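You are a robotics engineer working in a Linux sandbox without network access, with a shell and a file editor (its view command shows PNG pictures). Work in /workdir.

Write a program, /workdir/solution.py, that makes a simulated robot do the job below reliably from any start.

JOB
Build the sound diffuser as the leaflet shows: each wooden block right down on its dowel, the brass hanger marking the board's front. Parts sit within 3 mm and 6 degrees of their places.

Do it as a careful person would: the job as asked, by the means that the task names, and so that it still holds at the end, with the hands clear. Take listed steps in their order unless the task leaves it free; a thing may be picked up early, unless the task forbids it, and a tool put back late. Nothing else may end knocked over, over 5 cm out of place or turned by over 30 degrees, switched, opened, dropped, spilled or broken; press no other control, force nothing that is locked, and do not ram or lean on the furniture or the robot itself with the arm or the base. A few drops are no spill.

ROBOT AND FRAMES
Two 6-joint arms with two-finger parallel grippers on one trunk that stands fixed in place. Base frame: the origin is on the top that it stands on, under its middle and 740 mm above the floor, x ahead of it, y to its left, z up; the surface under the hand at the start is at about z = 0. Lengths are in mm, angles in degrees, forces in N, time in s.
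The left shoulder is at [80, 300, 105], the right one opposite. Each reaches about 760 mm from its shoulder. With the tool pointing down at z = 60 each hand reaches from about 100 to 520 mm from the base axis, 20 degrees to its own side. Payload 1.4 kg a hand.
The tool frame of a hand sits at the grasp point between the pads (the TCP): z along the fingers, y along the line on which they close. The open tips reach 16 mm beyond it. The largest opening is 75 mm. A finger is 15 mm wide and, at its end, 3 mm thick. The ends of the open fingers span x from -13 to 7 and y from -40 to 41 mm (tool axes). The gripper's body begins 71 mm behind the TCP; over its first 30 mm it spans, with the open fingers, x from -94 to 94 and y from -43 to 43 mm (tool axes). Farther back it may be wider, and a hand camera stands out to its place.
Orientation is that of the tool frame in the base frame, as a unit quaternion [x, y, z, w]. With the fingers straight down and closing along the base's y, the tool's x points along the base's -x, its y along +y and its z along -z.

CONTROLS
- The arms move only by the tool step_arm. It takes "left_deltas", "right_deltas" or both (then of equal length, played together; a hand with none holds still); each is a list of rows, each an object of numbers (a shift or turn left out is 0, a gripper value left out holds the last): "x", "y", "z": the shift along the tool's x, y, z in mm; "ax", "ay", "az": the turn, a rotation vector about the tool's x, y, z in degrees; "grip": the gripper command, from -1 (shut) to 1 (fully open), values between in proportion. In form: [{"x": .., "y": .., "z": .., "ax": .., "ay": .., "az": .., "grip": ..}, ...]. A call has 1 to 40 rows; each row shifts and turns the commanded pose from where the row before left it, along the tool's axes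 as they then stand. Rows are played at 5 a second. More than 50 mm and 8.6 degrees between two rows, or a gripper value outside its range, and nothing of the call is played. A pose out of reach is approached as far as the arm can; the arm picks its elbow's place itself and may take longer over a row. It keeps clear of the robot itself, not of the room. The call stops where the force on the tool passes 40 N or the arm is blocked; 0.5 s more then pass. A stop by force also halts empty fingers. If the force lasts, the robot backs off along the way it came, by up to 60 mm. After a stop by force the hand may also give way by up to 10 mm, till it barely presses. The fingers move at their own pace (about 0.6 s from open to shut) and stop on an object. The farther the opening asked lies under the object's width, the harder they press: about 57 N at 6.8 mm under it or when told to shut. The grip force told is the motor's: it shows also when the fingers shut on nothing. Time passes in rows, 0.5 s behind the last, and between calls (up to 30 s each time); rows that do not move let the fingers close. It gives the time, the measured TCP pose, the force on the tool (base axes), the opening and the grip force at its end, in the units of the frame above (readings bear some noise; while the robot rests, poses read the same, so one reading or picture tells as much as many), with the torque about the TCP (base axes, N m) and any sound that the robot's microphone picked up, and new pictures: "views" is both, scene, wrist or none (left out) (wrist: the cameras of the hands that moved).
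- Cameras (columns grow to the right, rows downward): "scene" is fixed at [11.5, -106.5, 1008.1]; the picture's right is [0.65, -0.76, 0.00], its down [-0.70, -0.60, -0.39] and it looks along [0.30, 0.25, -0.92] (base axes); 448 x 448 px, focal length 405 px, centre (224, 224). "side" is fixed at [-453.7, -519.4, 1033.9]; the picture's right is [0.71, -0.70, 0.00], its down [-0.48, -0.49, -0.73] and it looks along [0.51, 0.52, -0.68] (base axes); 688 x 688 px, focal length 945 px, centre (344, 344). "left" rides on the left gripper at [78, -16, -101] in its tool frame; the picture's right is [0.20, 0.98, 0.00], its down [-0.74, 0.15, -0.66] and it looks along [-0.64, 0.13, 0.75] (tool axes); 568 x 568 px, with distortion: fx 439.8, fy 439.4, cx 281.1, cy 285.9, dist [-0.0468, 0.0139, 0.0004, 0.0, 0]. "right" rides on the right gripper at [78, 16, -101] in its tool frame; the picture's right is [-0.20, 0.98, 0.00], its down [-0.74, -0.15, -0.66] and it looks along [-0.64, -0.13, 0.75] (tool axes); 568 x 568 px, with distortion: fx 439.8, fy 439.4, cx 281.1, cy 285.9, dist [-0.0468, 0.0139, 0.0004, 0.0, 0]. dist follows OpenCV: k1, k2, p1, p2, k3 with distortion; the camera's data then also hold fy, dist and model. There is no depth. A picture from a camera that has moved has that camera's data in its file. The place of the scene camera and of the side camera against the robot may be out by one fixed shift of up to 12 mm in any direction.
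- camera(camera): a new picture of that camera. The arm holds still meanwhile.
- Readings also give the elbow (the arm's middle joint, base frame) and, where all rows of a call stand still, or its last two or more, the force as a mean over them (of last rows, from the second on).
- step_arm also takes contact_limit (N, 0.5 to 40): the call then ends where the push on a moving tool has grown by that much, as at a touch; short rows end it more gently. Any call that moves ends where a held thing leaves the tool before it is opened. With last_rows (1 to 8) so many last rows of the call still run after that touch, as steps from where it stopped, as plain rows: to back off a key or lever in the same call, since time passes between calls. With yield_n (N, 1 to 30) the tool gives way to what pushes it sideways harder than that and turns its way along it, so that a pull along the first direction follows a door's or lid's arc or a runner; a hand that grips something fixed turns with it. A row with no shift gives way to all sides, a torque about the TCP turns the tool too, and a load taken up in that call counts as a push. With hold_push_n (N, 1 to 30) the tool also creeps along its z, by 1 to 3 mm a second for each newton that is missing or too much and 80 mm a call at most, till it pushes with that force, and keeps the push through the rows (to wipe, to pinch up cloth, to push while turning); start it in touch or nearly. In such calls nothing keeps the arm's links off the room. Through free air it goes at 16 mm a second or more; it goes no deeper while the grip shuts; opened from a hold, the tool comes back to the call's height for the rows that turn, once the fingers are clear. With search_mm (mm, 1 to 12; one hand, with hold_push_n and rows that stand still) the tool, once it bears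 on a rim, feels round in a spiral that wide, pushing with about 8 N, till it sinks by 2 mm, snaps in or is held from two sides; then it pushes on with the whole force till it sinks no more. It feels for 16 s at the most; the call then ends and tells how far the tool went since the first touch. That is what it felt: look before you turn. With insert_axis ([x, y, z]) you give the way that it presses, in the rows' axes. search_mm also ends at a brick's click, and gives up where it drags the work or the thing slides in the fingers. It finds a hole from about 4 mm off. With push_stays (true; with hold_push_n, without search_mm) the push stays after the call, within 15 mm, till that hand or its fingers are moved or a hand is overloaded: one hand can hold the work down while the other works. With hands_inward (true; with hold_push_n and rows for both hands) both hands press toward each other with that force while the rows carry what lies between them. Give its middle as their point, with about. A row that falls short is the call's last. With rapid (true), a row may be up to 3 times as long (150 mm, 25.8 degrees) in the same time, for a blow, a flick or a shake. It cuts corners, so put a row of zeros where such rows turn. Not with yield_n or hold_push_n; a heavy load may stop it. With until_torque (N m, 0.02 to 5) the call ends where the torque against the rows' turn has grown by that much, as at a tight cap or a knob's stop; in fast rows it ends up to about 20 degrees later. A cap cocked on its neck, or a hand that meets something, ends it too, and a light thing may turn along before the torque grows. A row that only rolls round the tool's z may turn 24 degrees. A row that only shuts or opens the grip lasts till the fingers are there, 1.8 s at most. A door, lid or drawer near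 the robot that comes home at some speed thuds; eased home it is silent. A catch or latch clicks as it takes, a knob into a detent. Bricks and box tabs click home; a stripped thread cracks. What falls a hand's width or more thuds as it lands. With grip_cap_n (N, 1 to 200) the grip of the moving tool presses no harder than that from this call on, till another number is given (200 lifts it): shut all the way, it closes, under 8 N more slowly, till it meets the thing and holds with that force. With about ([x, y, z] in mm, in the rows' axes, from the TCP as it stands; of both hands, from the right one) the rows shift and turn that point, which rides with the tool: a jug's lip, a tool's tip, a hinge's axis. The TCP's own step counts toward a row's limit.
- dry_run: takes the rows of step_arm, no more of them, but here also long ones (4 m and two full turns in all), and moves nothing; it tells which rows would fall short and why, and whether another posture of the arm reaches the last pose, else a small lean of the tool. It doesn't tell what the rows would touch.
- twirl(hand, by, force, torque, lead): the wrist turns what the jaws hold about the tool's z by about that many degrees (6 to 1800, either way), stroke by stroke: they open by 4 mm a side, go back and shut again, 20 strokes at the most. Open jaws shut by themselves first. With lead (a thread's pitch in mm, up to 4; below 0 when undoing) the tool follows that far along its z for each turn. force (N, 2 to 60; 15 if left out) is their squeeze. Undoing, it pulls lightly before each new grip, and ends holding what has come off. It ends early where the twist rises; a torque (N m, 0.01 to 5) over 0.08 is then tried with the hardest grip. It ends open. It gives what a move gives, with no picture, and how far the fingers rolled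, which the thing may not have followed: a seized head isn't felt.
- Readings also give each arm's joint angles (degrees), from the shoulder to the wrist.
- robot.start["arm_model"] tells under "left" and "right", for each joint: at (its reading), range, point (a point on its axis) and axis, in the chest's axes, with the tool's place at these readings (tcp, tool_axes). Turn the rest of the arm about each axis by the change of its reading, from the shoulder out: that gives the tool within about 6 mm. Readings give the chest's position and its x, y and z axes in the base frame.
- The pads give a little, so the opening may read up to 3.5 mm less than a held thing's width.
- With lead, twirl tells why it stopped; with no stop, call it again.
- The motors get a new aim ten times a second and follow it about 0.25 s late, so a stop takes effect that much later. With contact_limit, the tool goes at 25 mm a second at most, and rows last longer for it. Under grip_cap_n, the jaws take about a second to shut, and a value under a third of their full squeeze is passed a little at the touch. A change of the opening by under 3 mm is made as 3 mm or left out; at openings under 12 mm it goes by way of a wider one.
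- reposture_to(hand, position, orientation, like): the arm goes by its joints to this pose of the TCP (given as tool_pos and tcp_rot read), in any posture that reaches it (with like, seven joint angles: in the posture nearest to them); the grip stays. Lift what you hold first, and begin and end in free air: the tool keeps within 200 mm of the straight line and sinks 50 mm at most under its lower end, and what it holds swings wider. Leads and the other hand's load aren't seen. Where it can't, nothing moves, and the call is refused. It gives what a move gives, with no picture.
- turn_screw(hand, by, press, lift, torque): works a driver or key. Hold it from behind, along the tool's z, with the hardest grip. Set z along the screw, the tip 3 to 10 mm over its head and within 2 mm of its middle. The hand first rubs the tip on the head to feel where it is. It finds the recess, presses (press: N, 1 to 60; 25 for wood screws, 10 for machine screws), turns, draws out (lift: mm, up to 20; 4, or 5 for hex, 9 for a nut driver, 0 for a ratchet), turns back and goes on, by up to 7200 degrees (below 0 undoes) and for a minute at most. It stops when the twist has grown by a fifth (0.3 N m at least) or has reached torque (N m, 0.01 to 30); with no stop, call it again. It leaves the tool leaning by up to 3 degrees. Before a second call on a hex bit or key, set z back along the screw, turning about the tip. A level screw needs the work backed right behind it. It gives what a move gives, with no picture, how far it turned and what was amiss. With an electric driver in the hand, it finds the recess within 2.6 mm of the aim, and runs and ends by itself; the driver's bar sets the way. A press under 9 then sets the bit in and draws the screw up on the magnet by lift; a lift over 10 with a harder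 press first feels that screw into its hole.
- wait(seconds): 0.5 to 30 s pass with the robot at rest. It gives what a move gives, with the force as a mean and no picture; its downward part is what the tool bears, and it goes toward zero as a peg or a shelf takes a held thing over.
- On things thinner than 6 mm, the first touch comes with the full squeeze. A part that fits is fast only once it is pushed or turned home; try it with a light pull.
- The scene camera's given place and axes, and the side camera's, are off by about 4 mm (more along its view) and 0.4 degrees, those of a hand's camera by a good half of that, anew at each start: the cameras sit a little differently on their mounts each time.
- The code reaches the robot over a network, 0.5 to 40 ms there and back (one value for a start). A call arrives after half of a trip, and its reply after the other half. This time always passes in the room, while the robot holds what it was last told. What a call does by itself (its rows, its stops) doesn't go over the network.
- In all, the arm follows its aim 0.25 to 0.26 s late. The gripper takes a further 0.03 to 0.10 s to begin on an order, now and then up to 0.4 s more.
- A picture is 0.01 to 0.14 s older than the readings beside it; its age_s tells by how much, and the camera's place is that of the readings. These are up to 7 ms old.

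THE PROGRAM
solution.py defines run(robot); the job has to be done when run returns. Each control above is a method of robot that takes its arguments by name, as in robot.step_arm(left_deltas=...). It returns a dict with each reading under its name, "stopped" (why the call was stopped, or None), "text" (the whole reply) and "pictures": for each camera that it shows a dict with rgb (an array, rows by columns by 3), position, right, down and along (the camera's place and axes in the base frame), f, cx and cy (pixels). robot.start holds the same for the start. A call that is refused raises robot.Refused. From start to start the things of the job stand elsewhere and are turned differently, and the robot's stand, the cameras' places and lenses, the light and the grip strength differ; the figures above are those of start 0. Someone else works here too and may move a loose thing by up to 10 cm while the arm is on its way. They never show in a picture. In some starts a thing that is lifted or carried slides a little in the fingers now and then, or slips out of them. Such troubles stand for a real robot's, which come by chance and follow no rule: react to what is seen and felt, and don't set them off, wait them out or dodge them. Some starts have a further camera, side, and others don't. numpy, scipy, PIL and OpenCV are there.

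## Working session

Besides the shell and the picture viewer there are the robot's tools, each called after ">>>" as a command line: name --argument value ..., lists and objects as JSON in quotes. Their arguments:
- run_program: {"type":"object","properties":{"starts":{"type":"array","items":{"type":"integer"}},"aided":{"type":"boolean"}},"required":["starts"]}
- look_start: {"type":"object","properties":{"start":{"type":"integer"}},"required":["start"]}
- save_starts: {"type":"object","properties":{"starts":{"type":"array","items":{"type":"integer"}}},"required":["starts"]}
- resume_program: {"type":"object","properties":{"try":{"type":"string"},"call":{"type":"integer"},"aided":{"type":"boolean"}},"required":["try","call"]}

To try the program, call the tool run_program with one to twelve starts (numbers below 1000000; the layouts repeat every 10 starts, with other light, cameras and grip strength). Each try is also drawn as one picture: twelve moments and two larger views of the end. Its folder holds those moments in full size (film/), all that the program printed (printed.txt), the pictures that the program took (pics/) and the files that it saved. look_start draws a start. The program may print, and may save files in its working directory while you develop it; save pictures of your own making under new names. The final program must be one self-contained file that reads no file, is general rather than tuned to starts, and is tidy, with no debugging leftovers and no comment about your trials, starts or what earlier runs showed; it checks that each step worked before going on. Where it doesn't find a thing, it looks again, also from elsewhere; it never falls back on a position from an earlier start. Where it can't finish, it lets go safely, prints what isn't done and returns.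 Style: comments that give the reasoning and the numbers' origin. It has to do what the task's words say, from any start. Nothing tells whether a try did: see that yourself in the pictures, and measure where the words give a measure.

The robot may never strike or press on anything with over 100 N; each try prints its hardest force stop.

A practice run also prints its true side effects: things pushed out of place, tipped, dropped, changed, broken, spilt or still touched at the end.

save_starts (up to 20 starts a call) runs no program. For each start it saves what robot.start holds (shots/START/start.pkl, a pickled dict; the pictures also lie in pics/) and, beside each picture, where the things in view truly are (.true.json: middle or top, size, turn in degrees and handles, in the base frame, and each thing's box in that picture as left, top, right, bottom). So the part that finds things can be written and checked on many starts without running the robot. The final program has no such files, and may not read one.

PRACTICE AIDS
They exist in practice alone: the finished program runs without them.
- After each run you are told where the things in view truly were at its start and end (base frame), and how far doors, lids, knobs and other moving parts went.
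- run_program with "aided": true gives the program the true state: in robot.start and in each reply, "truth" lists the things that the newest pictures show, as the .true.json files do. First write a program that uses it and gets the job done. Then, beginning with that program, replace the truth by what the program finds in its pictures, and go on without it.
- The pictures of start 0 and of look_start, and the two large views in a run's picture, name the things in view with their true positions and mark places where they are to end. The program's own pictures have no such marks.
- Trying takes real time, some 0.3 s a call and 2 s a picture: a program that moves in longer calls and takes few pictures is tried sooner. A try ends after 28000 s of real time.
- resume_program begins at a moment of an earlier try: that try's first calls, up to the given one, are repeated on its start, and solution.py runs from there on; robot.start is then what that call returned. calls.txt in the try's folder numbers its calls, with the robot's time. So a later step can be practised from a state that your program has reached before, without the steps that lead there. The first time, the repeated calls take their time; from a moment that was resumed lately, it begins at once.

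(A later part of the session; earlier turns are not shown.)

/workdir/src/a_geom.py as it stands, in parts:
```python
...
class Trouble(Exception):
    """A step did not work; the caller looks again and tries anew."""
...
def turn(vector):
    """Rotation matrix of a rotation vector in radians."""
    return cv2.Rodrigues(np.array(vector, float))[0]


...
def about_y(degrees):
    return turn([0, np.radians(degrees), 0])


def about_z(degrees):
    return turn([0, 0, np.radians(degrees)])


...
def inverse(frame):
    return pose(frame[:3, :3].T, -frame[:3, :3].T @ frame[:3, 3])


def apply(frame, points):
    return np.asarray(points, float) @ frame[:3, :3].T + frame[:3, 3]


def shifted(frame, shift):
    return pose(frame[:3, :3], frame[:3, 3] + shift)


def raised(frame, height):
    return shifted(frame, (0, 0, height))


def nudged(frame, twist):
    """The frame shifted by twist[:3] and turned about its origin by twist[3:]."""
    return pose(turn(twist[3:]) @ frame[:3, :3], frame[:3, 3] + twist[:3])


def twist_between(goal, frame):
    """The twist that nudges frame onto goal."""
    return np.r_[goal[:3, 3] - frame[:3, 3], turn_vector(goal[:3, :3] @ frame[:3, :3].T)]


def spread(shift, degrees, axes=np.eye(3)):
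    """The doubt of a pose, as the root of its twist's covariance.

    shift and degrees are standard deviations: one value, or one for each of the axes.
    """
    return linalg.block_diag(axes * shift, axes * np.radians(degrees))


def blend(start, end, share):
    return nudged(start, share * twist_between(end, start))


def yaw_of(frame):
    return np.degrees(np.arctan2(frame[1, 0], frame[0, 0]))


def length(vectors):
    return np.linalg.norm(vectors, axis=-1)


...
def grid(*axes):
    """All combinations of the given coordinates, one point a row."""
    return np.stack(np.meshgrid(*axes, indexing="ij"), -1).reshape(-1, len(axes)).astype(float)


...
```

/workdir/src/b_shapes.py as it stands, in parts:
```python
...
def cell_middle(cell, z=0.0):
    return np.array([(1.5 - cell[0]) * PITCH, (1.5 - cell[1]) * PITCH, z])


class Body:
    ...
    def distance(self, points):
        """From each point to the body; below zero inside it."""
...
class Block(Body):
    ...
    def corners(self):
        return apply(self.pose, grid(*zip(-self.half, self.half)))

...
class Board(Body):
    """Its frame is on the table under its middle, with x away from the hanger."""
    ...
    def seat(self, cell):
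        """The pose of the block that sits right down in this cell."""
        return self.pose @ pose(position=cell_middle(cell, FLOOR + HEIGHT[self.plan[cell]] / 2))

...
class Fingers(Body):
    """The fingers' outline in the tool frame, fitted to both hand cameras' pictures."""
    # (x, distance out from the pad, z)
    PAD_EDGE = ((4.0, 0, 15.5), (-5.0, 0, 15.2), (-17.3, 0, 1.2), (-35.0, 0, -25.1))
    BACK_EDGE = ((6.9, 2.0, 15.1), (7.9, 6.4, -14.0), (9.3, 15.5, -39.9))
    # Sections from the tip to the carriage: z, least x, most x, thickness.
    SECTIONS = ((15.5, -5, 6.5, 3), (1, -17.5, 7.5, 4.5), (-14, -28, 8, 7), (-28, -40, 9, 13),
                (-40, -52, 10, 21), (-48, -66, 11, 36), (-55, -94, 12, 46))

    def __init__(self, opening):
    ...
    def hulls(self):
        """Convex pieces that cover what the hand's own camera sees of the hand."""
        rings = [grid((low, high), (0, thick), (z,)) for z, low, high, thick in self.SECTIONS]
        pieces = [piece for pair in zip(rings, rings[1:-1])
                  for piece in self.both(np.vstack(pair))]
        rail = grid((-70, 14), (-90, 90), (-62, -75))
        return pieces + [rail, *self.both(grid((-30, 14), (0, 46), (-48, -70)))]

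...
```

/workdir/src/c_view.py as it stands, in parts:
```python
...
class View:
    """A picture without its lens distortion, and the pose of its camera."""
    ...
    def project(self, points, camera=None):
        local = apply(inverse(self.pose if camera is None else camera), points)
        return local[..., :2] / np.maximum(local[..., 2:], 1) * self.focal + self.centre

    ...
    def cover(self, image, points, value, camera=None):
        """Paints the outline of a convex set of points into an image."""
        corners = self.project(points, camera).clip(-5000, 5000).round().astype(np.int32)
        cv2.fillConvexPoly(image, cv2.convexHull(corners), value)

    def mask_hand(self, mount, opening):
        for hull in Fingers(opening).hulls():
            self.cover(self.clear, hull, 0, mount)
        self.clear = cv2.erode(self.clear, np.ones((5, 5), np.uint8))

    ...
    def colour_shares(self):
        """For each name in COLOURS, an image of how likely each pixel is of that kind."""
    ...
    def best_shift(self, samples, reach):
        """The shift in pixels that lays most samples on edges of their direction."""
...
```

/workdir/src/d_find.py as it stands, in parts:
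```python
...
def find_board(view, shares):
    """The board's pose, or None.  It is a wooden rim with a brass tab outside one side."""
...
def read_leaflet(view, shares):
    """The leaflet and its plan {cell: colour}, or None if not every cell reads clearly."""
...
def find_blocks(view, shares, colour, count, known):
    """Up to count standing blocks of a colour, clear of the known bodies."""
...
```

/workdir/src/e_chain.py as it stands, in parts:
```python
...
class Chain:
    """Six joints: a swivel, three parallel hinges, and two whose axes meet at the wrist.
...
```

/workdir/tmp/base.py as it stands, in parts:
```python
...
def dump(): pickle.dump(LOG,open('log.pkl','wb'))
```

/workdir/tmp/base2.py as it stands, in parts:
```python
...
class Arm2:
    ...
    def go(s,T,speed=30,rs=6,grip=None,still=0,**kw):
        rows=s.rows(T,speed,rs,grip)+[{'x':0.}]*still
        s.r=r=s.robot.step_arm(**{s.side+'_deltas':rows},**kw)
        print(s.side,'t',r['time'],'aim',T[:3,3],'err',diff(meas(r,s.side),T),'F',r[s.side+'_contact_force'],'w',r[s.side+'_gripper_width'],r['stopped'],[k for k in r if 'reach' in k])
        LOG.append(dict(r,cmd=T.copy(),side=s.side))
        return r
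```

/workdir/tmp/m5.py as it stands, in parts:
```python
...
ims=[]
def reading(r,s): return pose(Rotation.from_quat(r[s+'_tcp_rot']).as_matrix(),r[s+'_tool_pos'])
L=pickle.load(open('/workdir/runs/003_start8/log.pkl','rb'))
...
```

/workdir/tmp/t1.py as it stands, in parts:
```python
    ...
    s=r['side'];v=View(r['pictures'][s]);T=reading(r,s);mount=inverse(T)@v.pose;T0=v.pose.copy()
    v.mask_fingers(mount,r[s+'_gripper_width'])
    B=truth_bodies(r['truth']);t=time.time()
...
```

View /workdir/tmp/a.png

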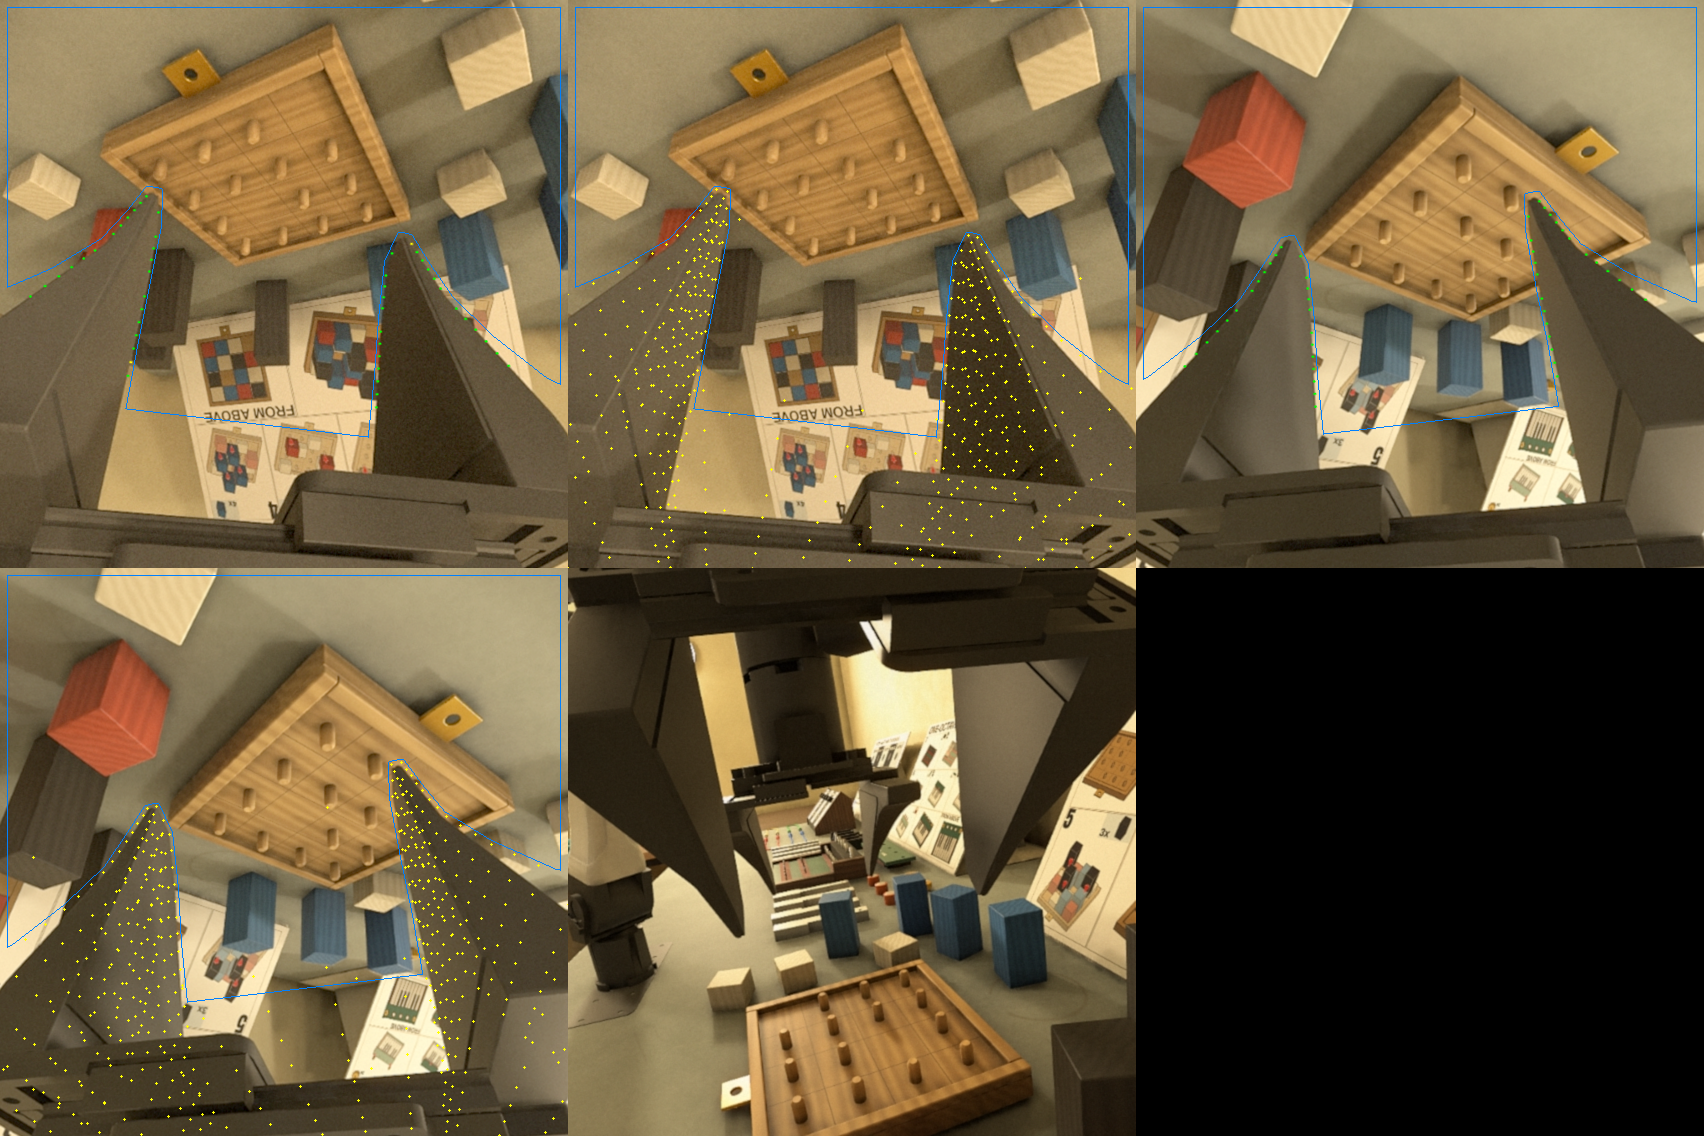

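```bash
cd /workdir; sed -i 's/rail = grid((-70, 14), (-90, 90), (-62, -75))/rail = grid((-70, 14), (-90, 90), (-67, -75))/' src/b_shapes.py
cat > src/f_arm.py <<'E'


# --------------------------------------------------------------------------------------
# An arm: where its tool truly is, and how to move it
# --------------------------------------------------------------------------------------
DOWN = np.diag([-1.0, 1.0, -1.0])       # fingers down, the hand's camera on the near side
OPEN = 75.0
SAG = 13.0                  # the command lies about this far above the tool
LIMIT_MARGIN = np.radians(2)


def leaning(yaw, lean):
    """A tool's rotation with the fingertips swung forward, away from the hand's camera."""
    return about_z(yaw) @ about_y(-lean) @ DOWN


class Arm:
    """The readings come from the motors, so they miss the true pose by degrees.

    A Kalman filter learns 18 errors from the pictures: the joints' zeros, the hand's seat
    on the wrist and the arm's seat in the world.  They explain a look to about SCATTER;
    what they leave of the last look is kept as a residual for the moves that follow it.
    """
    SCATTER = spread(0.7, 0.15)
    PRIOR = linalg.block_diag(np.radians(2) * np.eye(6), spread(2, 0.5),
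                              spread((8, 8, 4), (0.7, 0.7, 1)))

    def __init__(self, robot, side):
        self.robot, self.side = robot, side
        self.sign = 1 if side == "left" else -1
        self.chain = Chain(robot.start, side)
        self.errors, self.covariance = np.zeros(18), self.PRIOR @ self.PRIOR.T
        self.residual = np.zeros(6)
        self.load = self.grasp = None       # the block that it holds, and its pose in the tool
        self.note(robot.start)
        self.told_mount = inverse(self.reading) @ View(robot.start["pictures"][side]).pose
        self.mount, self.mount_support = self.told_mount, 0
        self.calibrated = False

    def note(self, reply):
        turned = Rotation.from_quat(reply[self.side + "_tcp_rot"]).as_matrix()
        self.reading = pose(turned, reply[self.side + "_tool_pos"])
        self.opening = reply[self.side + "_gripper_width"]
        self.force = np.array(reply[self.side + "_contact_force"], float)

    # ----- calibration -----
    def tool_at(self, angles, errors=None):
        """The true pose of the tool when the joints read these angles."""
        errors = self.errors if errors is None else errors
        stand, hand = nudged(np.eye(4), errors[12:]), nudged(np.eye(4), errors[6:12])
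        return nudged(stand @ self.chain.tool_at(angles + errors[:6]) @ hand, self.residual)

    def angles_for(self, tool):
        stand, hand = nudged(np.eye(4), self.errors[12:]), nudged(np.eye(4), self.errors[6:12])
        ideal = inverse(stand) @ nudged(tool, -self.residual) @ inverse(hand)
        return self.chain.angles_for(ideal) - self.errors[:6]

    @property
    def angles(self):
        return self.chain.angles_for(self.reading)

    @property
    def pose(self):
        return self.tool_at(self.angles)

    def expectation(self):
        """Where the filter puts the camera, how that varies with the errors, and its doubt."""
        residual, self.residual = self.residual, np.zeros(6)
        angles = self.angles
        camera = self.tool_at(angles) @ self.mount
        slope = np.transpose([twist_between(self.tool_at(angles, self.errors + step) @ self.mount,
                                            camera) / 1e-4 for step in 1e-4 * np.eye(18)])
        self.residual = residual
        return camera, slope, slope @ self.covariance @ slope.T + self.SCATTER @ self.SCATTER.T

    def learn(self, camera, covariance):
        """Takes in the camera's pose from a fit whose prior was the expectation."""
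        expected, slope, before = self.expectation()
        gain = self.covariance @ slope.T @ np.linalg.inv(before)
        self.errors = self.errors + gain @ twist_between(camera, expected)
        self.covariance = self.covariance - gain @ (before - covariance) @ gain.T
        self.trust(camera)

    def trust(self, camera):
        self.residual = np.zeros(6)
        self.residual = twist_between(camera @ inverse(self.mount), self.pose)

    def picture(self):
        view = View(self.robot.camera(camera=self.side)["pictures"][self.side])
        self.reading = view.pose @ inverse(self.told_mount)
        if self.mount_support < 0.7 and self.opening > OPEN - 1:
            self.find_fingers(view)
        view.pose = self.pose @ self.mount
        view.mask_hand(self.mount, SIDE if self.load else self.opening)
        return view

    def find_fingers(self, view):
        """The camera sits some 2 mm off its told place; the open fingers show by how much."""
        fingers = Fingers(OPEN)
        view.pose = self.told_mount
        _, shift = view.best_shift(view.samples([fingers]), 16)
        view.pose = view.pose @ pose(position=np.r_[-shift / view.focal * length(view.eye), 0])
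        samples = fit(view, spread(2, 0.3), [fingers], (4, 3, 2, 2),
                      priors=[self.told_mount, fingers.pose])
        if samples.support(0)[1] > max(0.4, self.mount_support):
            self.mount, self.mount_support = view.pose, samples.support(0)[1]

    # ----- reach -----
    def slack(self, tool):
        """For each joint, how far it stays from its limits with the tool at this pose."""
        angles = self.angles_for(raised(tool, SAG))
        return np.minimum(angles - self.chain.limits[0], self.chain.limits[1] - angles) - LIMIT_MARGIN

    def leaned_into_reach(self, tool):
        """The wrist can't fold far enough to point straight down when high or far out."""
        for _ in range(6):
            lack = -self.slack(tool)[3]
            if lack <= 0:
                break
            hinge = self.chain.hinge(0, self.angles_for(tool)[0])[:3, :3] @ self.chain.axes[3]
            tool = nudged(tool, np.r_[0, 0, 0, -hinge * (0.6 * lack + 0.004)])
        return tool

    # ----- moving -----
    def play(self, rows, **options):
        reply = self.robot.step_arm(**{self.side + "_deltas": rows}, **options)
        self.note(reply)
        return reply["stopped"]

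    def rows(self, path, speed):
        """Rows through a path of joint angles, at up to speed mm or 8 degrees a row.

        The command is offset from the reading by sag and friction.  Steps taken from the
        reading carry that offset along, whatever it is.
        """
        poses = [self.chain.tool_at(angles) for angles in [self.angles, *path]]
        twists = np.array([twist_between(*pair) for pair in zip(poses[1:], poses)])
        times = np.maximum(length(twists[:, :3]) / speed, np.degrees(length(twists[:, 3:])) / 8)
        times = np.cumsum(np.r_[0, times + 1e-6])
        # Starting and ending slowly keeps the soft arm from swinging.
        count = int(np.ceil(times[-1] * 1.35))
        pace = np.minimum(np.minimum(np.arange(count), np.arange(count)[::-1]) + 1, 3)
        marks = np.interp(np.cumsum(pace) / pace.sum() * times[-1], times, range(len(poses)))
        rows, here = [], poses[0]
        for mark in marks:
            leg = min(int(mark), len(twists) - 1)
            there = nudged(poses[leg], twists[leg] * (mark - leg))
            step = twist_between(inverse(here) @ there, np.eye(4))
            values = np.r_[step[:3], np.degrees(step[3:])]
            rows.append(dict(zip(("x", "y", "z", "ax", "ay", "az"), values.tolist())))
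            here = there
        return rows

    def follow(self, path, speed=35, **options):
        """Returns why the arm stopped on the way, or None."""
        rows = self.rows(path, speed)
        for first in range(0, len(rows), 40):
            stopped = self.play(rows[first:first + 40], **options)
            if stopped:
                return stopped
        return None

    def line(self, *goals, speed=20, **options):
        """Goes straight to each goal in turn."""
        path = []
        for start, goal in zip((self.pose, *goals), goals):
            count = 1 + int(length(twist_between(goal, start)[:3]) / 40)
            path += [self.angles_for(blend(start, goal, (k + 1) / count)) for k in range(count)]
        return self.follow(path, speed, **options)

    def grip(self, opening, **options):
        self.play([{"grip": 2 * opening / OPEN - 1}], **options)

    def skin(self, opening=None):
        """Points on the hand and on what it holds, in the tool's frame."""
        points = Fingers(opening or self.opening).skin()
        return np.vstack([points, apply(self.grasp, self.load.skin())]) if self.load else points
E
cat > src/g_bench.py <<'E'


# --------------------------------------------------------------------------------------
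# What is known to be on the table, and keeping that up to date
# --------------------------------------------------------------------------------------
LOOSE = spread((2, 2, 0.2), (0.2, 0.2, 3))          # doubt of a block seen before
SEATED = spread((0.3, 0.3, 0.3), (0.3, 0.3, 1.5))   # of one on its dowel, against the board
BOARD_DOUBT = spread((0.4, 0.4, 0.1), (0.05, 0.05, 0.2))
IN_HAND = ((2, 0.6, 2), (0.6, 4, 0.6))              # the pads fix y, and turns about x and z


class Bench:
    def __init__(self, robot):
        self.robot = robot
        self.arms = [Arm(robot, side) for side in ("left", "right")]
        self.board = self.leaflet = None
        self.blocks = []
        # The trunk stands on the origin and each arm on a foot round its swivel.
        self.fixtures = [Body(np.eye(4), [((-50, -50, 0), (50, 50, 60)), ((-35, -35, 0), (35, 35, 400))])]
        self.fixtures += [Body(pose(position=arm.chain.points[0] * (1, 1, 0)),
                               [((-45, -45, 0), (45, 45, 140))]) for arm in self.arms]

    def standing(self):
        held = [arm.load for arm in self.arms]
        return [block for block in self.blocks if block not in held]

    def seated(self):
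        return [block for block in self.standing() if block.cell]

    def clearance(self, points, but=()):
        """The least distance from the points to the table and to anything on it."""
        low, high, least = points.min(0), points.max(0), points[:, 2].min()
        for body in [self.board, self.leaflet, *self.fixtures, *self.standing()]:
            if body and body not in but and body.distance((low + high) / 2) < length(high - low) / 2 + least:
                least = min(least, body.distance(points).min())
        return least

    def hand_clearance(self, tool, opening, but=()):
        points = apply(tool, Fingers(opening).skin())
        dowels = apply(self.board.pose, [cell_middle(cell, DOWEL_TOP - DOWEL_RADIUS) for cell in self.board.plan])
        tips = points[points[:, 2] < DOWEL_TOP + 15]
        to_dowels = length(tips[:, None] - dowels).min(initial=np.inf) - DOWEL_RADIUS
        return min(self.clearance(points, but), to_dowels)

    # ----- the fixed camera -----
    def survey(self):
        view = View(self.robot.camera(camera="scene")["pictures"]["scene"])
        shares = view.colour_shares()
        if self.board is None:
            self.board = Board(find_board(view, shares))
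            self.leaflet, self.board.plan = read_leaflet(view, shares)
        self.blocks = [block for block in self.blocks if block.cell]
        for colour in ("red", "blue", "white", "black"):
            count = list(self.board.plan.values()).count(colour) - sum(block.colour == colour for block in self.blocks)
            self.blocks += find_blocks(view, shares, colour, count,
                                       [self.board, self.leaflet, *self.fixtures, *self.blocks])

    # ----- the hands' cameras -----
    def measure_load(self, arm, view):
        """Finds how the held block sits in the fingers, and masks it out of the view."""
        block, tool = arm.load, arm.pose
        block.pose, block.doubt = tool @ arm.grasp, spread(*IN_HAND, tool[:3, :3])
        samples = fit(view, FIXED, [block], (10, 7, 5, 3, 2, 2), [self.board, *self.seated()])
        arm.load_samples = samples
        count, share = samples.support(0)
        if share < 0.35:
            raise Trouble(f"the {block.colour} block is not seen in the fingers")
        arm.grasp = inverse(tool) @ block.pose
        hull = np.ones_like(view.clear)
        view.cover(hull, block.corners(), 0)
        return cv2.erode(hull, np.ones((7, 7), np.uint8))

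    def look(self, arm, anchor):
        """Takes a picture and fixes the hand against the anchor, a block or the board."""
        view = arm.picture()
        if arm.load:
            view.clear *= self.measure_load(arm, view)
        expected, _, covariance = arm.expectation()
        near = [block for block in self.standing()
                if block.cell or length(block.pose[:3, 3] - view.eye) < 330]
        bodies = [self.board, *near]
        self.board.doubt = BOARD_DOUBT
        for block in near:
            block.doubt = SEATED if block.cell else LOOSE
        before = [body.pose for body in bodies]
        priors = [expected] + [self.board.seat(body.cell) @ body.quarter if body.base else body.pose for body in bodies]
        group = [body for body in bodies if anchor in (body, body.base)]
        others = [body for body in bodies if body not in group]
        start, best = view.pose, None
        for attempt in self.first_guesses(view, group, others, arm.calibrated):
            view.pose = attempt
            for body, frame in zip(bodies, before):
                body.pose = frame
            samples = fit(view, np.linalg.cholesky(covariance), bodies, (8, 6, 4, 3, 2, 2), [self.leaflet], priors)
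            chosen = np.isin(samples.owners, [bodies.index(body) for body in group])
            share = samples.agree[chosen].sum() / max(20, chosen.sum())
            if best is None or share > best[0]:
                best = share, samples, view.pose, [body.pose for body in bodies]
            if share > 0.6:
                break
        share, samples, view.pose, after = best
        self.last = view, samples, share
        for index, body in enumerate(bodies):
            count, support = samples.support(index)
            keep = share > 0.4 and (body.base or body is self.board or (count > 15 and support > 0.45))
            body.pose = after[index] if keep else before[index]
        if share <= 0.4:
            raise Trouble("it is not where it was")
        arm.learn(view.pose, samples.covariance[:6, :6])
        if arm.load:
            arm.load.pose = arm.pose @ arm.grasp
        return view

    @staticmethod
    def first_guesses(view, group, others, calibrated):
        """Camera poses from which to start a fit: as expected, then as a wide search finds."""
        start, found = view.pose, []
        if calibrated:
            yield start
        middle = group[0].pose[:3, 3]
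        for yaw, height in itertools.product(range(-6, 7, 3) if calibrated else range(-8, 9, 2),
                                             (0,) if calibrated else (-10, 0, 10)):
            view.pose = pose(about_z(yaw) @ start[:3, :3],
                             middle + about_z(yaw) @ (start[:3, 3] - middle) + (0, 0, height))
            score, shift = view.best_shift(view.samples(group, others), 30 if calibrated else 70)
            ray = view.ray(view.project(middle) + shift)
            seen = view.eye + ray * (middle[2] - view.eye[2]) / ray[2]
            found.append((score, shifted(view.pose, middle - seen)))
        for _, frame in sorted(found, key=lambda pair: -pair[0])[:4]:
            yield frame
E
cat > src/h_job.py <<'E'


# --------------------------------------------------------------------------------------
# Moving blocks
# --------------------------------------------------------------------------------------
APPROACH_OPENING, RELEASE_OPENING = SIDE + 15, SIDE + 11
PAD_MIDDLE = np.array([-3.0, 0.0, 8.0])     # in the tool's frame
TIP = grid((-5, 6.5), (0,), (15.5,))
LEANS = (0, 8, 16, 24, 32)


def grasp_on(block, lean, depth):
    """The tool's pose in a block's frame, with the tips depth under the block's top."""
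    rotation = leaning(0, lean)
    height = block.height / 2 - depth - (TIP @ rotation.T)[:, 2].min()
    return pose(rotation, (-(rotation @ PAD_MIDDLE)[0], 0, height))


def quarters(frame):
    return [frame @ pose(about_z(90 * k)) for k in range(4)]


def upright(frame):
    return pose(about_z(yaw_of(frame)), frame[:3, 3])


class Job:
    def __init__(self, robot):
        self.bench = Bench(robot)
        self.arms = self.bench.arms

    # ----- getting about -----
    def travel(self, arm, goal):
        """Up over everything, across by the joints, and down to the goal."""
        bench, skin = self.bench, arm.skin()
        floor = max([HEIGHT["black"]] + [block.corners()[:, 2].max() for block in bench.seated()]) + 14

        def climb(tool):
            poses = [tool]
            while apply(poses[-1], skin)[:, 2].min() < floor - 1:
                lack = floor - apply(poses[-1], skin)[:, 2].min()
                poses.append(arm.leaned_into_reach(raised(poses[-1], min(20, lack))))
            return [arm.angles_for(tool) for tool in poses]

        for _ in range(4):
            up, down = climb(arm.pose), climb(goal)[::-1]
            across = np.linspace(up[-1], down[0], 2 + int(abs(up[-1] - down[0]).max() / 0.08))
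            if min(bench.clearance(apply(arm.tool_at(angles), skin)) for angles in across) > 9:
                break
            floor += 15
        else:
            raise Trouble("no free way")
        stopped = arm.follow([*up[1:], *across[1:], *down[1:]])
        if stopped:
            raise Trouble(f"stopped on the way: {stopped}")

    def park(self, arm):
        self.travel(arm, pose(leaning(25 * arm.sign, 5), (280, 400 * arm.sign, 155)))

    def calibrate(self, arm):
        board = self.bench.board
        for yaw, lean, height in ((-45, 10, 150), (0, 10, 140), (-90, 10, 140), (-45, 0, 125)):
            rotation = leaning(yaw * arm.sign, lean)
            back = about_z(yaw * arm.sign) @ (40 + 2.2 * lean, 0, 0)
            goal = arm.leaned_into_reach(pose(rotation, board.pose[:3, 3] - back + (0, 0, height)))
            self.travel(arm, goal)
            self.bench.look(arm, board)
            arm.calibrated = True

    # ----- planning -----
    def ease(self, arm, tool, lift, opening, but):
        """How comfortably the hand works at this pose and up to lift above it; None if not."""
        slack = np.degrees(min(arm.slack(tool).min(), arm.slack(raised(tool, lift)).min()))
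        if slack < 0:
            return None
        room = self.bench.hand_clearance(tool, opening, but)
        return None if room < 3 else min(slack, 6) / 3 + min(room, 12)

    def best_of(self, arm, frames, grasp, lift, opening, but=()):
        options = [(self.ease(arm, frame @ grasp, lift, opening, but), frame)
                   for whole in frames for frame in quarters(whole)]
        return max((option for option in options if option[0] is not None),
                   key=lambda option: option[0], default=None)

    def way_in(self, seat, block):
        """How far above its seat a block clears its neighbours and the dowel."""
        tops = [other.corners()[:, 2].max() for other in self.bench.seated()
                if length((other.pose - seat)[:2, 3]) < 1.6 * PITCH]
        return max([DOWEL_TOP] + tops) - FLOOR

    def plan(self, colour):
        bench, board, plans = self.bench, self.bench.board, []
        taken = [block.cell for block in bench.seated()]
        cells = [cell for cell in board.plan if board.plan[cell] == colour and cell not in taken]
        blocks = [block for block in bench.blocks if block.colour == colour and not block.cell]
        depths = [depth for depth in (16, 26, 36) if depth < HEIGHT[colour] - 8]
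        for arm, lean, depth in itertools.product(self.arms, LEANS, depths):
            grasp = grasp_on(blocks[0], lean, depth)
            picks = [(self.best_of(arm, [block.pose], grasp, depth + 20, APPROACH_OPENING, [block]), block) for block in blocks]
            picks = [(*pick, block) for pick, block in picks if pick]
            if not picks:
                continue
            puts = [(self.best_of(arm, [board.seat(cell)], grasp, self.way_in(board.seat(cell), blocks[0]) + 8, RELEASE_OPENING), cell) for cell in cells]
            puts = [(*put, cell) for put, cell in puts if put]
            if puts:
                pick, put = (max(options, key=lambda option: option[0]) for options in (picks, puts))
                merit = pick[0] + put[0] + 0.15 * depth - 0.01 * (lean - 6) ** 2
                plans.append((merit, arm, grasp, lean, depth, pick, put))
        return max(plans, key=lambda plan: plan[0], default=None)

    # ----- handling -----
    def pick(self, arm, block, frame, grasp, depth):
        bench = self.bench
        quarter = inverse(block.pose) @ frame
        arm.grip(APPROACH_OPENING)
        self.travel(arm, raised(frame @ grasp, depth + 20))
        for _ in range(3):
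            bench.look(arm, block)
            goal = upright(block.pose @ quarter) @ grasp
            miss = twist_between(goal, arm.pose)
            if length(miss[:2]) < 4 and length(miss[3:]) < np.radians(3):
                break
            arm.line(raised(goal, depth + 12))
        if arm.line(raised(goal, depth + 4), goal, contact_limit=10):
            raise Trouble("the fingers met something on the way down")
        arm.line(goal)
        arm.grip(0)
        if abs(arm.opening - SIDE + 1) > 3.5:
            raise Trouble("the fingers did not close on the block")
        block.pose = block.pose @ quarter
        arm.load, arm.grasp = block, inverse(arm.pose) @ block.pose
        arm.grasp[1, 3] = 0

    def put(self, arm, cell, frame):
        bench, block = self.bench, arm.load
        quarter = inverse(bench.board.seat(cell)) @ frame

        def tool_for(height):
            return raised(bench.board.seat(cell) @ quarter, height) @ inverse(arm.grasp)

        def miss():
            foot = pose(position=(0, 0, -block.height / 2))
            return twist_between(block.pose @ foot, bench.board.seat(cell) @ quarter @ foot)

        entry = self.way_in(frame, block)
        self.travel(arm, tool_for(entry + 14))
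        bench.look(arm, bench.board)
        for height in sorted({entry + 4, DOWEL_TOP - FLOOR + 4}, reverse=True):
            for _ in range(4):
                stopped = arm.line(tool_for(height), contact_limit=8)
                bench.look(arm, bench.board)
                self.report("at", height, miss(), stopped)
                if length(miss()[:2]) < 1.0:
                    break
        for limit in (8, 15, 25):
            stopped = arm.line(tool_for(-limit / 2), contact_limit=limit)
            bench.look(arm, bench.board)
            self.report("press", limit, miss(), stopped)
            if miss()[2] < 0.7:
                break
        arm.grip(RELEASE_OPENING)
        block.cell, block.base, block.quarter = cell, bench.board, quarter
        arm.load = None
        arm.line(raised(arm.pose, 30))
        bench.look(arm, bench.board)

    def report(self, *words):
        pass

    def build(self):
        bench = self.bench
        for arm in self.arms:
            self.park(arm)
        bench.survey()
        for colour in HEIGHT:
            for _ in range(list(bench.board.plan.values()).count(colour)):
                plan = self.plan(colour)
                if plan is None:
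                    print("no plan for", colour)
                    break
                merit, arm, grasp, lean, depth, pick, put = plan
                print(colour, arm.side, round(merit, 1), lean, depth, put[2])
                for other in self.arms:
                    if other is not arm and other.pose[1, 3] * other.sign < 380:
                        self.park(other)
                if not arm.calibrated:
                    self.calibrate(arm)
                try:
                    self.pick(arm, pick[2], pick[1], grasp, depth)
                except Trouble as trouble:
                    print(trouble)
                    self.park(arm)
                    bench.survey()
                    continue
                self.put(arm, put[2], put[1])
        for arm in self.arms:
            self.park(arm)


def run(robot):
    Job(robot).build()
E
cat > tmp/dev.py <<'E'

# ======== development hooks ========
import pickle, time, traceback, os
np.set_printoptions(precision=1, suppress=True, linewidth=200)
LOG = []
def deg(t): return t * [1, 1, 1, 57.3, 57.3, 57.3]
def draw(view, S, z=1):
    im = cv2.resize((255*(view.rgb[..., ::-1].clip(0, 255)/255)**.7).astype(np.uint8), None, fx=z, fy=z, interpolation=cv2.INTER_CUBIC)
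    for c in cv2.findContours(cv2.resize(view.clear, None, fx=z, fy=z, interpolation=0), cv2.RETR_LIST, cv2.CHAIN_APPROX_SIMPLE)[0]: cv2.polylines(im, [c], True, (255, 128, 0), 1)
    for s in S:
        for u, g in zip(s.pixels, s.agree):
            cv2.circle(im, tuple((((u+.5)*z-.5)*16).round().astype(int)), int(14*z), (0, 255, 0) if g > .4 else (0, 0, 255) if g < .1 else (0, 255, 255), -1, cv2.LINE_AA, 4)
    return im
class Spy:
    def __init__(s, robot): s.r = robot; s.start = robot.start; s.Refused = robot.Refused; s.n = 0; s.truth = robot.start.get('truth'); LOG.append(('start', {}, robot.start))
    def __getattr__(s, name):
        def call(**kw):
            s.n += 1; r = getattr(s.r, name)(**kw); LOG.append((name, kw, {k: v for k, v in r.items() if k != 'pictures'}))
            if r.get('truth'): s.truth = r['truth']
            if name == 'step_arm':
                for side in ('left', 'right'):
                    if side + '_deltas' in kw:
                        extra = {k: v for k, v in r.items() if not k.startswith(('left_', 'right_', 'chest')) and k not in ('stopped', 'text', 'time', 'truth', 'pictures') and 'joints allow' not in k}
                        print('  #%d t%.1f %s n%d' % (s.n, r['time'], side[0], len(kw[side + '_deltas'])), np.array(r[side + '_tool_pos']), 'F', np.array(r[side + '_contact_force']), 'w', r[side + '_gripper_width'], r[side + '_finger_force'], {k: v for k, v in kw.items() if 'deltas' not in k} or '', r['stopped'] or '', extra or '')
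            return r
        return call
_look = Bench.look
def look(self, arm, anchor, *a, **k):
    p = arm.pose; self.last = None; arm.load_samples = None; t = time.process_time()
    try: return _look(self, arm, anchor, *a, **k)
    finally:
        if self.last:
            view, S, share = self.last
            print('  #%d look %s %.2f' % (self.robot.n, getattr(anchor, 'colour', 'board'), share), 'jump', deg(twist_between(arm.pose, p)), 'cpu %.1f' % (time.process_time() - t),
                  *(('load %d %.2f' % arm.load_samples.support(0), deg(twist_between(arm.grasp, pose(DOWN)))) if arm.load_samples else ()))
            cv2.imwrite('look%03d.jpg' % self.robot.n, draw(view, [S] + ([arm.load_samples] if arm.load_samples else [])))
Bench.look = look
def report(self, *words): print('   ', *[deg(w) if isinstance(w, np.ndarray) and w.shape == (6,) else w for w in words])
Job.report = report
_run = run
def run(robot):
    try: _run(Spy(robot))
    except Exception: traceback.print_exc(file=__import__('sys').stdout)
    finally: pickle.dump(LOG, open('log.pkl', 'wb'))
E
cat > mk.sh <<'E'
#!/bin/sh
cd /workdir; cat src/[a-z]_*.py > solution.py; for f in "$@"; do cat tmp/$f.py >> solution.py; done; python3 -c "import ast;ast.parse(open('solution.py').read())"
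E
chmod +x mk.sh; ./mk.sh dev
```

```text
(no output)
```

>>> run_program --starts '[8]' --aided true

```text
start 8: the program ran to its end; ended at 467 s after 352 calls; force stops 0; side effects: none; picture: runs/006_start8/film.png
truly, at the start (base frame, mm): diffuser board middle [296.0, 41.0, 16.0], turned -86.0 degrees; white diffuser block middle [200.0, 180.0, 13.0], turned -103.0 degrees; white diffuser block middle [249.0, -120.0, 13.0], turned -81.0 degrees; white diffuser block middle [265.0, 188.0, 13.0], turned -80.0 degrees; red diffuser block middle [126.0, -76.0, 24.0], turned -113.0 degrees; white diffuser block middle [371.0, 176.0, 13.0], turned 109.0 degrees; red diffuser block middle [319.0, -105.0, 24.0], turned -20.0 degrees; blue diffuser block middle [323.0, 236.0, 34.0], turned -104.0 degrees; red diffuser block middle [367.0, -184.0, 24.0], turned -58.0 degrees; blue diffuser block middle [464.0, 97.0, 34.0], turned -95.0 degrees; black diffuser block middle [389.0, -105.0, 45.0], turned -106.0 degrees; blue diffuser block middle [414.0, 247.0, 34.0], turned -97.0 degrees; black diffuser block middle [449.0, -163.0, 45.0], turned -115.0 degrees; blue diffuser block middle [438.0, 171.0, 34.0], turned 111.0 degrees; black diffuser block middle [488.0, -37.0, 45.0], turned -108.0 degrees; orange knob middle [415.0, 360.0, 9.0], turned -180.0 degrees
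truly, at the end (base frame, mm): diffuser board middle [296.0, 41.0, 16.0], turned -85.0 degrees; white diffuser block middle [291.0, 22.0, 31.0], turned -85.0 degrees; white diffuser block middle [252.0, 56.0, 31.0], turned 4.0 degrees; white diffuser block middle [321.0, 98.0, 31.0], turned -172.0 degrees; red diffuser block middle [257.0, -17.0, 42.0], turned 4.0 degrees; white diffuser block middle [371.0, 176.0, 13.0], turned 109.0 degrees; red diffuser block middle [360.0, 64.0, 42.0], turned 98.0 degrees; blue diffuser block middle [363.0, 28.0, 52.0], turned 94.0 degrees; red diffuser block middle [285.0, 95.0, 42.0], turned -84.0 degrees; blue diffuser block middle [325.0, 62.0, 53.0], turned -82.0 degrees; black diffuser block middle [291.0, 58.0, 86.0], turned -172.0 degrees; blue diffuser block middle [293.0, -13.0, 52.0], turned -176.0 degrees; black diffuser block middle [330.0, -11.0, 63.0], turned -176.0 degrees; blue diffuser block middle [254.0, 19.0, 52.0], turned 6.0 degrees; black diffuser block middle [357.0, 100.0, 63.0], turned -174.0 degrees; white piano key middle [304.0, 372.0, 8.0], turned -89.0 degrees
t_limit': 8} stopped in row 2 (right hand): the force on the tool changed by as much as was asked; the commanded pose now lies on the row's line, as far along as the tool got {'stopped in row 2 (right hand)': "the force on the tool changed by as much as was asked; the commanded pose now lies on the row's line, as far along as the tool got"}
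  #343 look board 0.73 jump [-0.4  0.5  0.3  0.2 -0.1  0.1] cpu 0.6 load 63 0.82 [14.5 -0.3 44.4  0.1 23.5  0.9]
    press 8 [ 0.4 -0.7 67.8  0.2 -1.  -0.2] stopped in row 2 (right hand): the force on the tool changed by as much as was asked; the commanded pose now lies on the row's line, as far along as the tool got
  #344 t453.4 r n6 [273.6  59.2 184.9] F [-0.8 -2.2 -1. ] w 34.2 57.9 {'contact_limit': 15} stopped in row 3 (right hand): the force on the tool changed by as much as was asked; the commanded pose now lies on the row's line, as far along as the tool got {'stopped in row 3 (right hand)': "the force on the tool changed by as much as was asked; the commanded pose now lies on the row's line, as far along as the tool got"}
  #345 look board 0.73 jump [-0.2  0.3  0.4  0.2 -0.  -0. ] cpu 0.6 load 63 0.83 [14.3 -0.4 44.8  0.1 23.6  0.7]
    press 15 [-0.7 -3.9 69.4  2.6 -2.5  0.2] stopped in row 3 (right hand): the force on the tool changed by as much as was asked; the commanded pose now lies on the row's line, as far along as the tool got
  #346 t457.4 r n6 [271.1  54.4 181.5] F [1.3 4.  2.3] w 34.2 57.7 {'contact_limit': 25} stopped in row 5 (right hand): the force on the tool changed by as much as was asked; the commanded pose now lies on the row's line, as far along as the tool got {'stopped in row 5 (right hand)': "the force on the tool changed by as much as was asked; the commanded pose now lies on the row's line, as far along as the tool got"}
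  #347 look board 0.74 jump [-0.1  0.4  0.1  0.1  0.   0.1] cpu 0.4 load 88 0.71 [14.4 -0.3 44.6 -0.1 23.5  0.6]
    press 25 [-1.4 -6.9 66.1  3.6 -4.   1.2] stopped in row 5 (right hand): the force on the tool changed by as much as was asked; the commanded pose now lies on the row's line, as far along as the tool got
  #348 t458.8 r n1 [272.1  58.2 179.4] F [-2.6 -6.  -3.7] w 46.1 0.2   
  #349 t459.9 r n3 [273.2  59.1 208.9] F [-2.8 -5.  -4.5] w 46.1 0.0   
  #350 look board 0.57 jump [ 0.9 -0.4  0.5  0.1 -0.1  0. ] cpu 1.6
  #351 t462.3 l n1 [271.1 386.5 156. ] F [2.  2.2 2.6] w 46.1 0.1   
  #352 t467.1 r n21 [ 269.1 -411.8  156.9] F [ 2.5 -0.7  0.2] w 46.1 0.1
```

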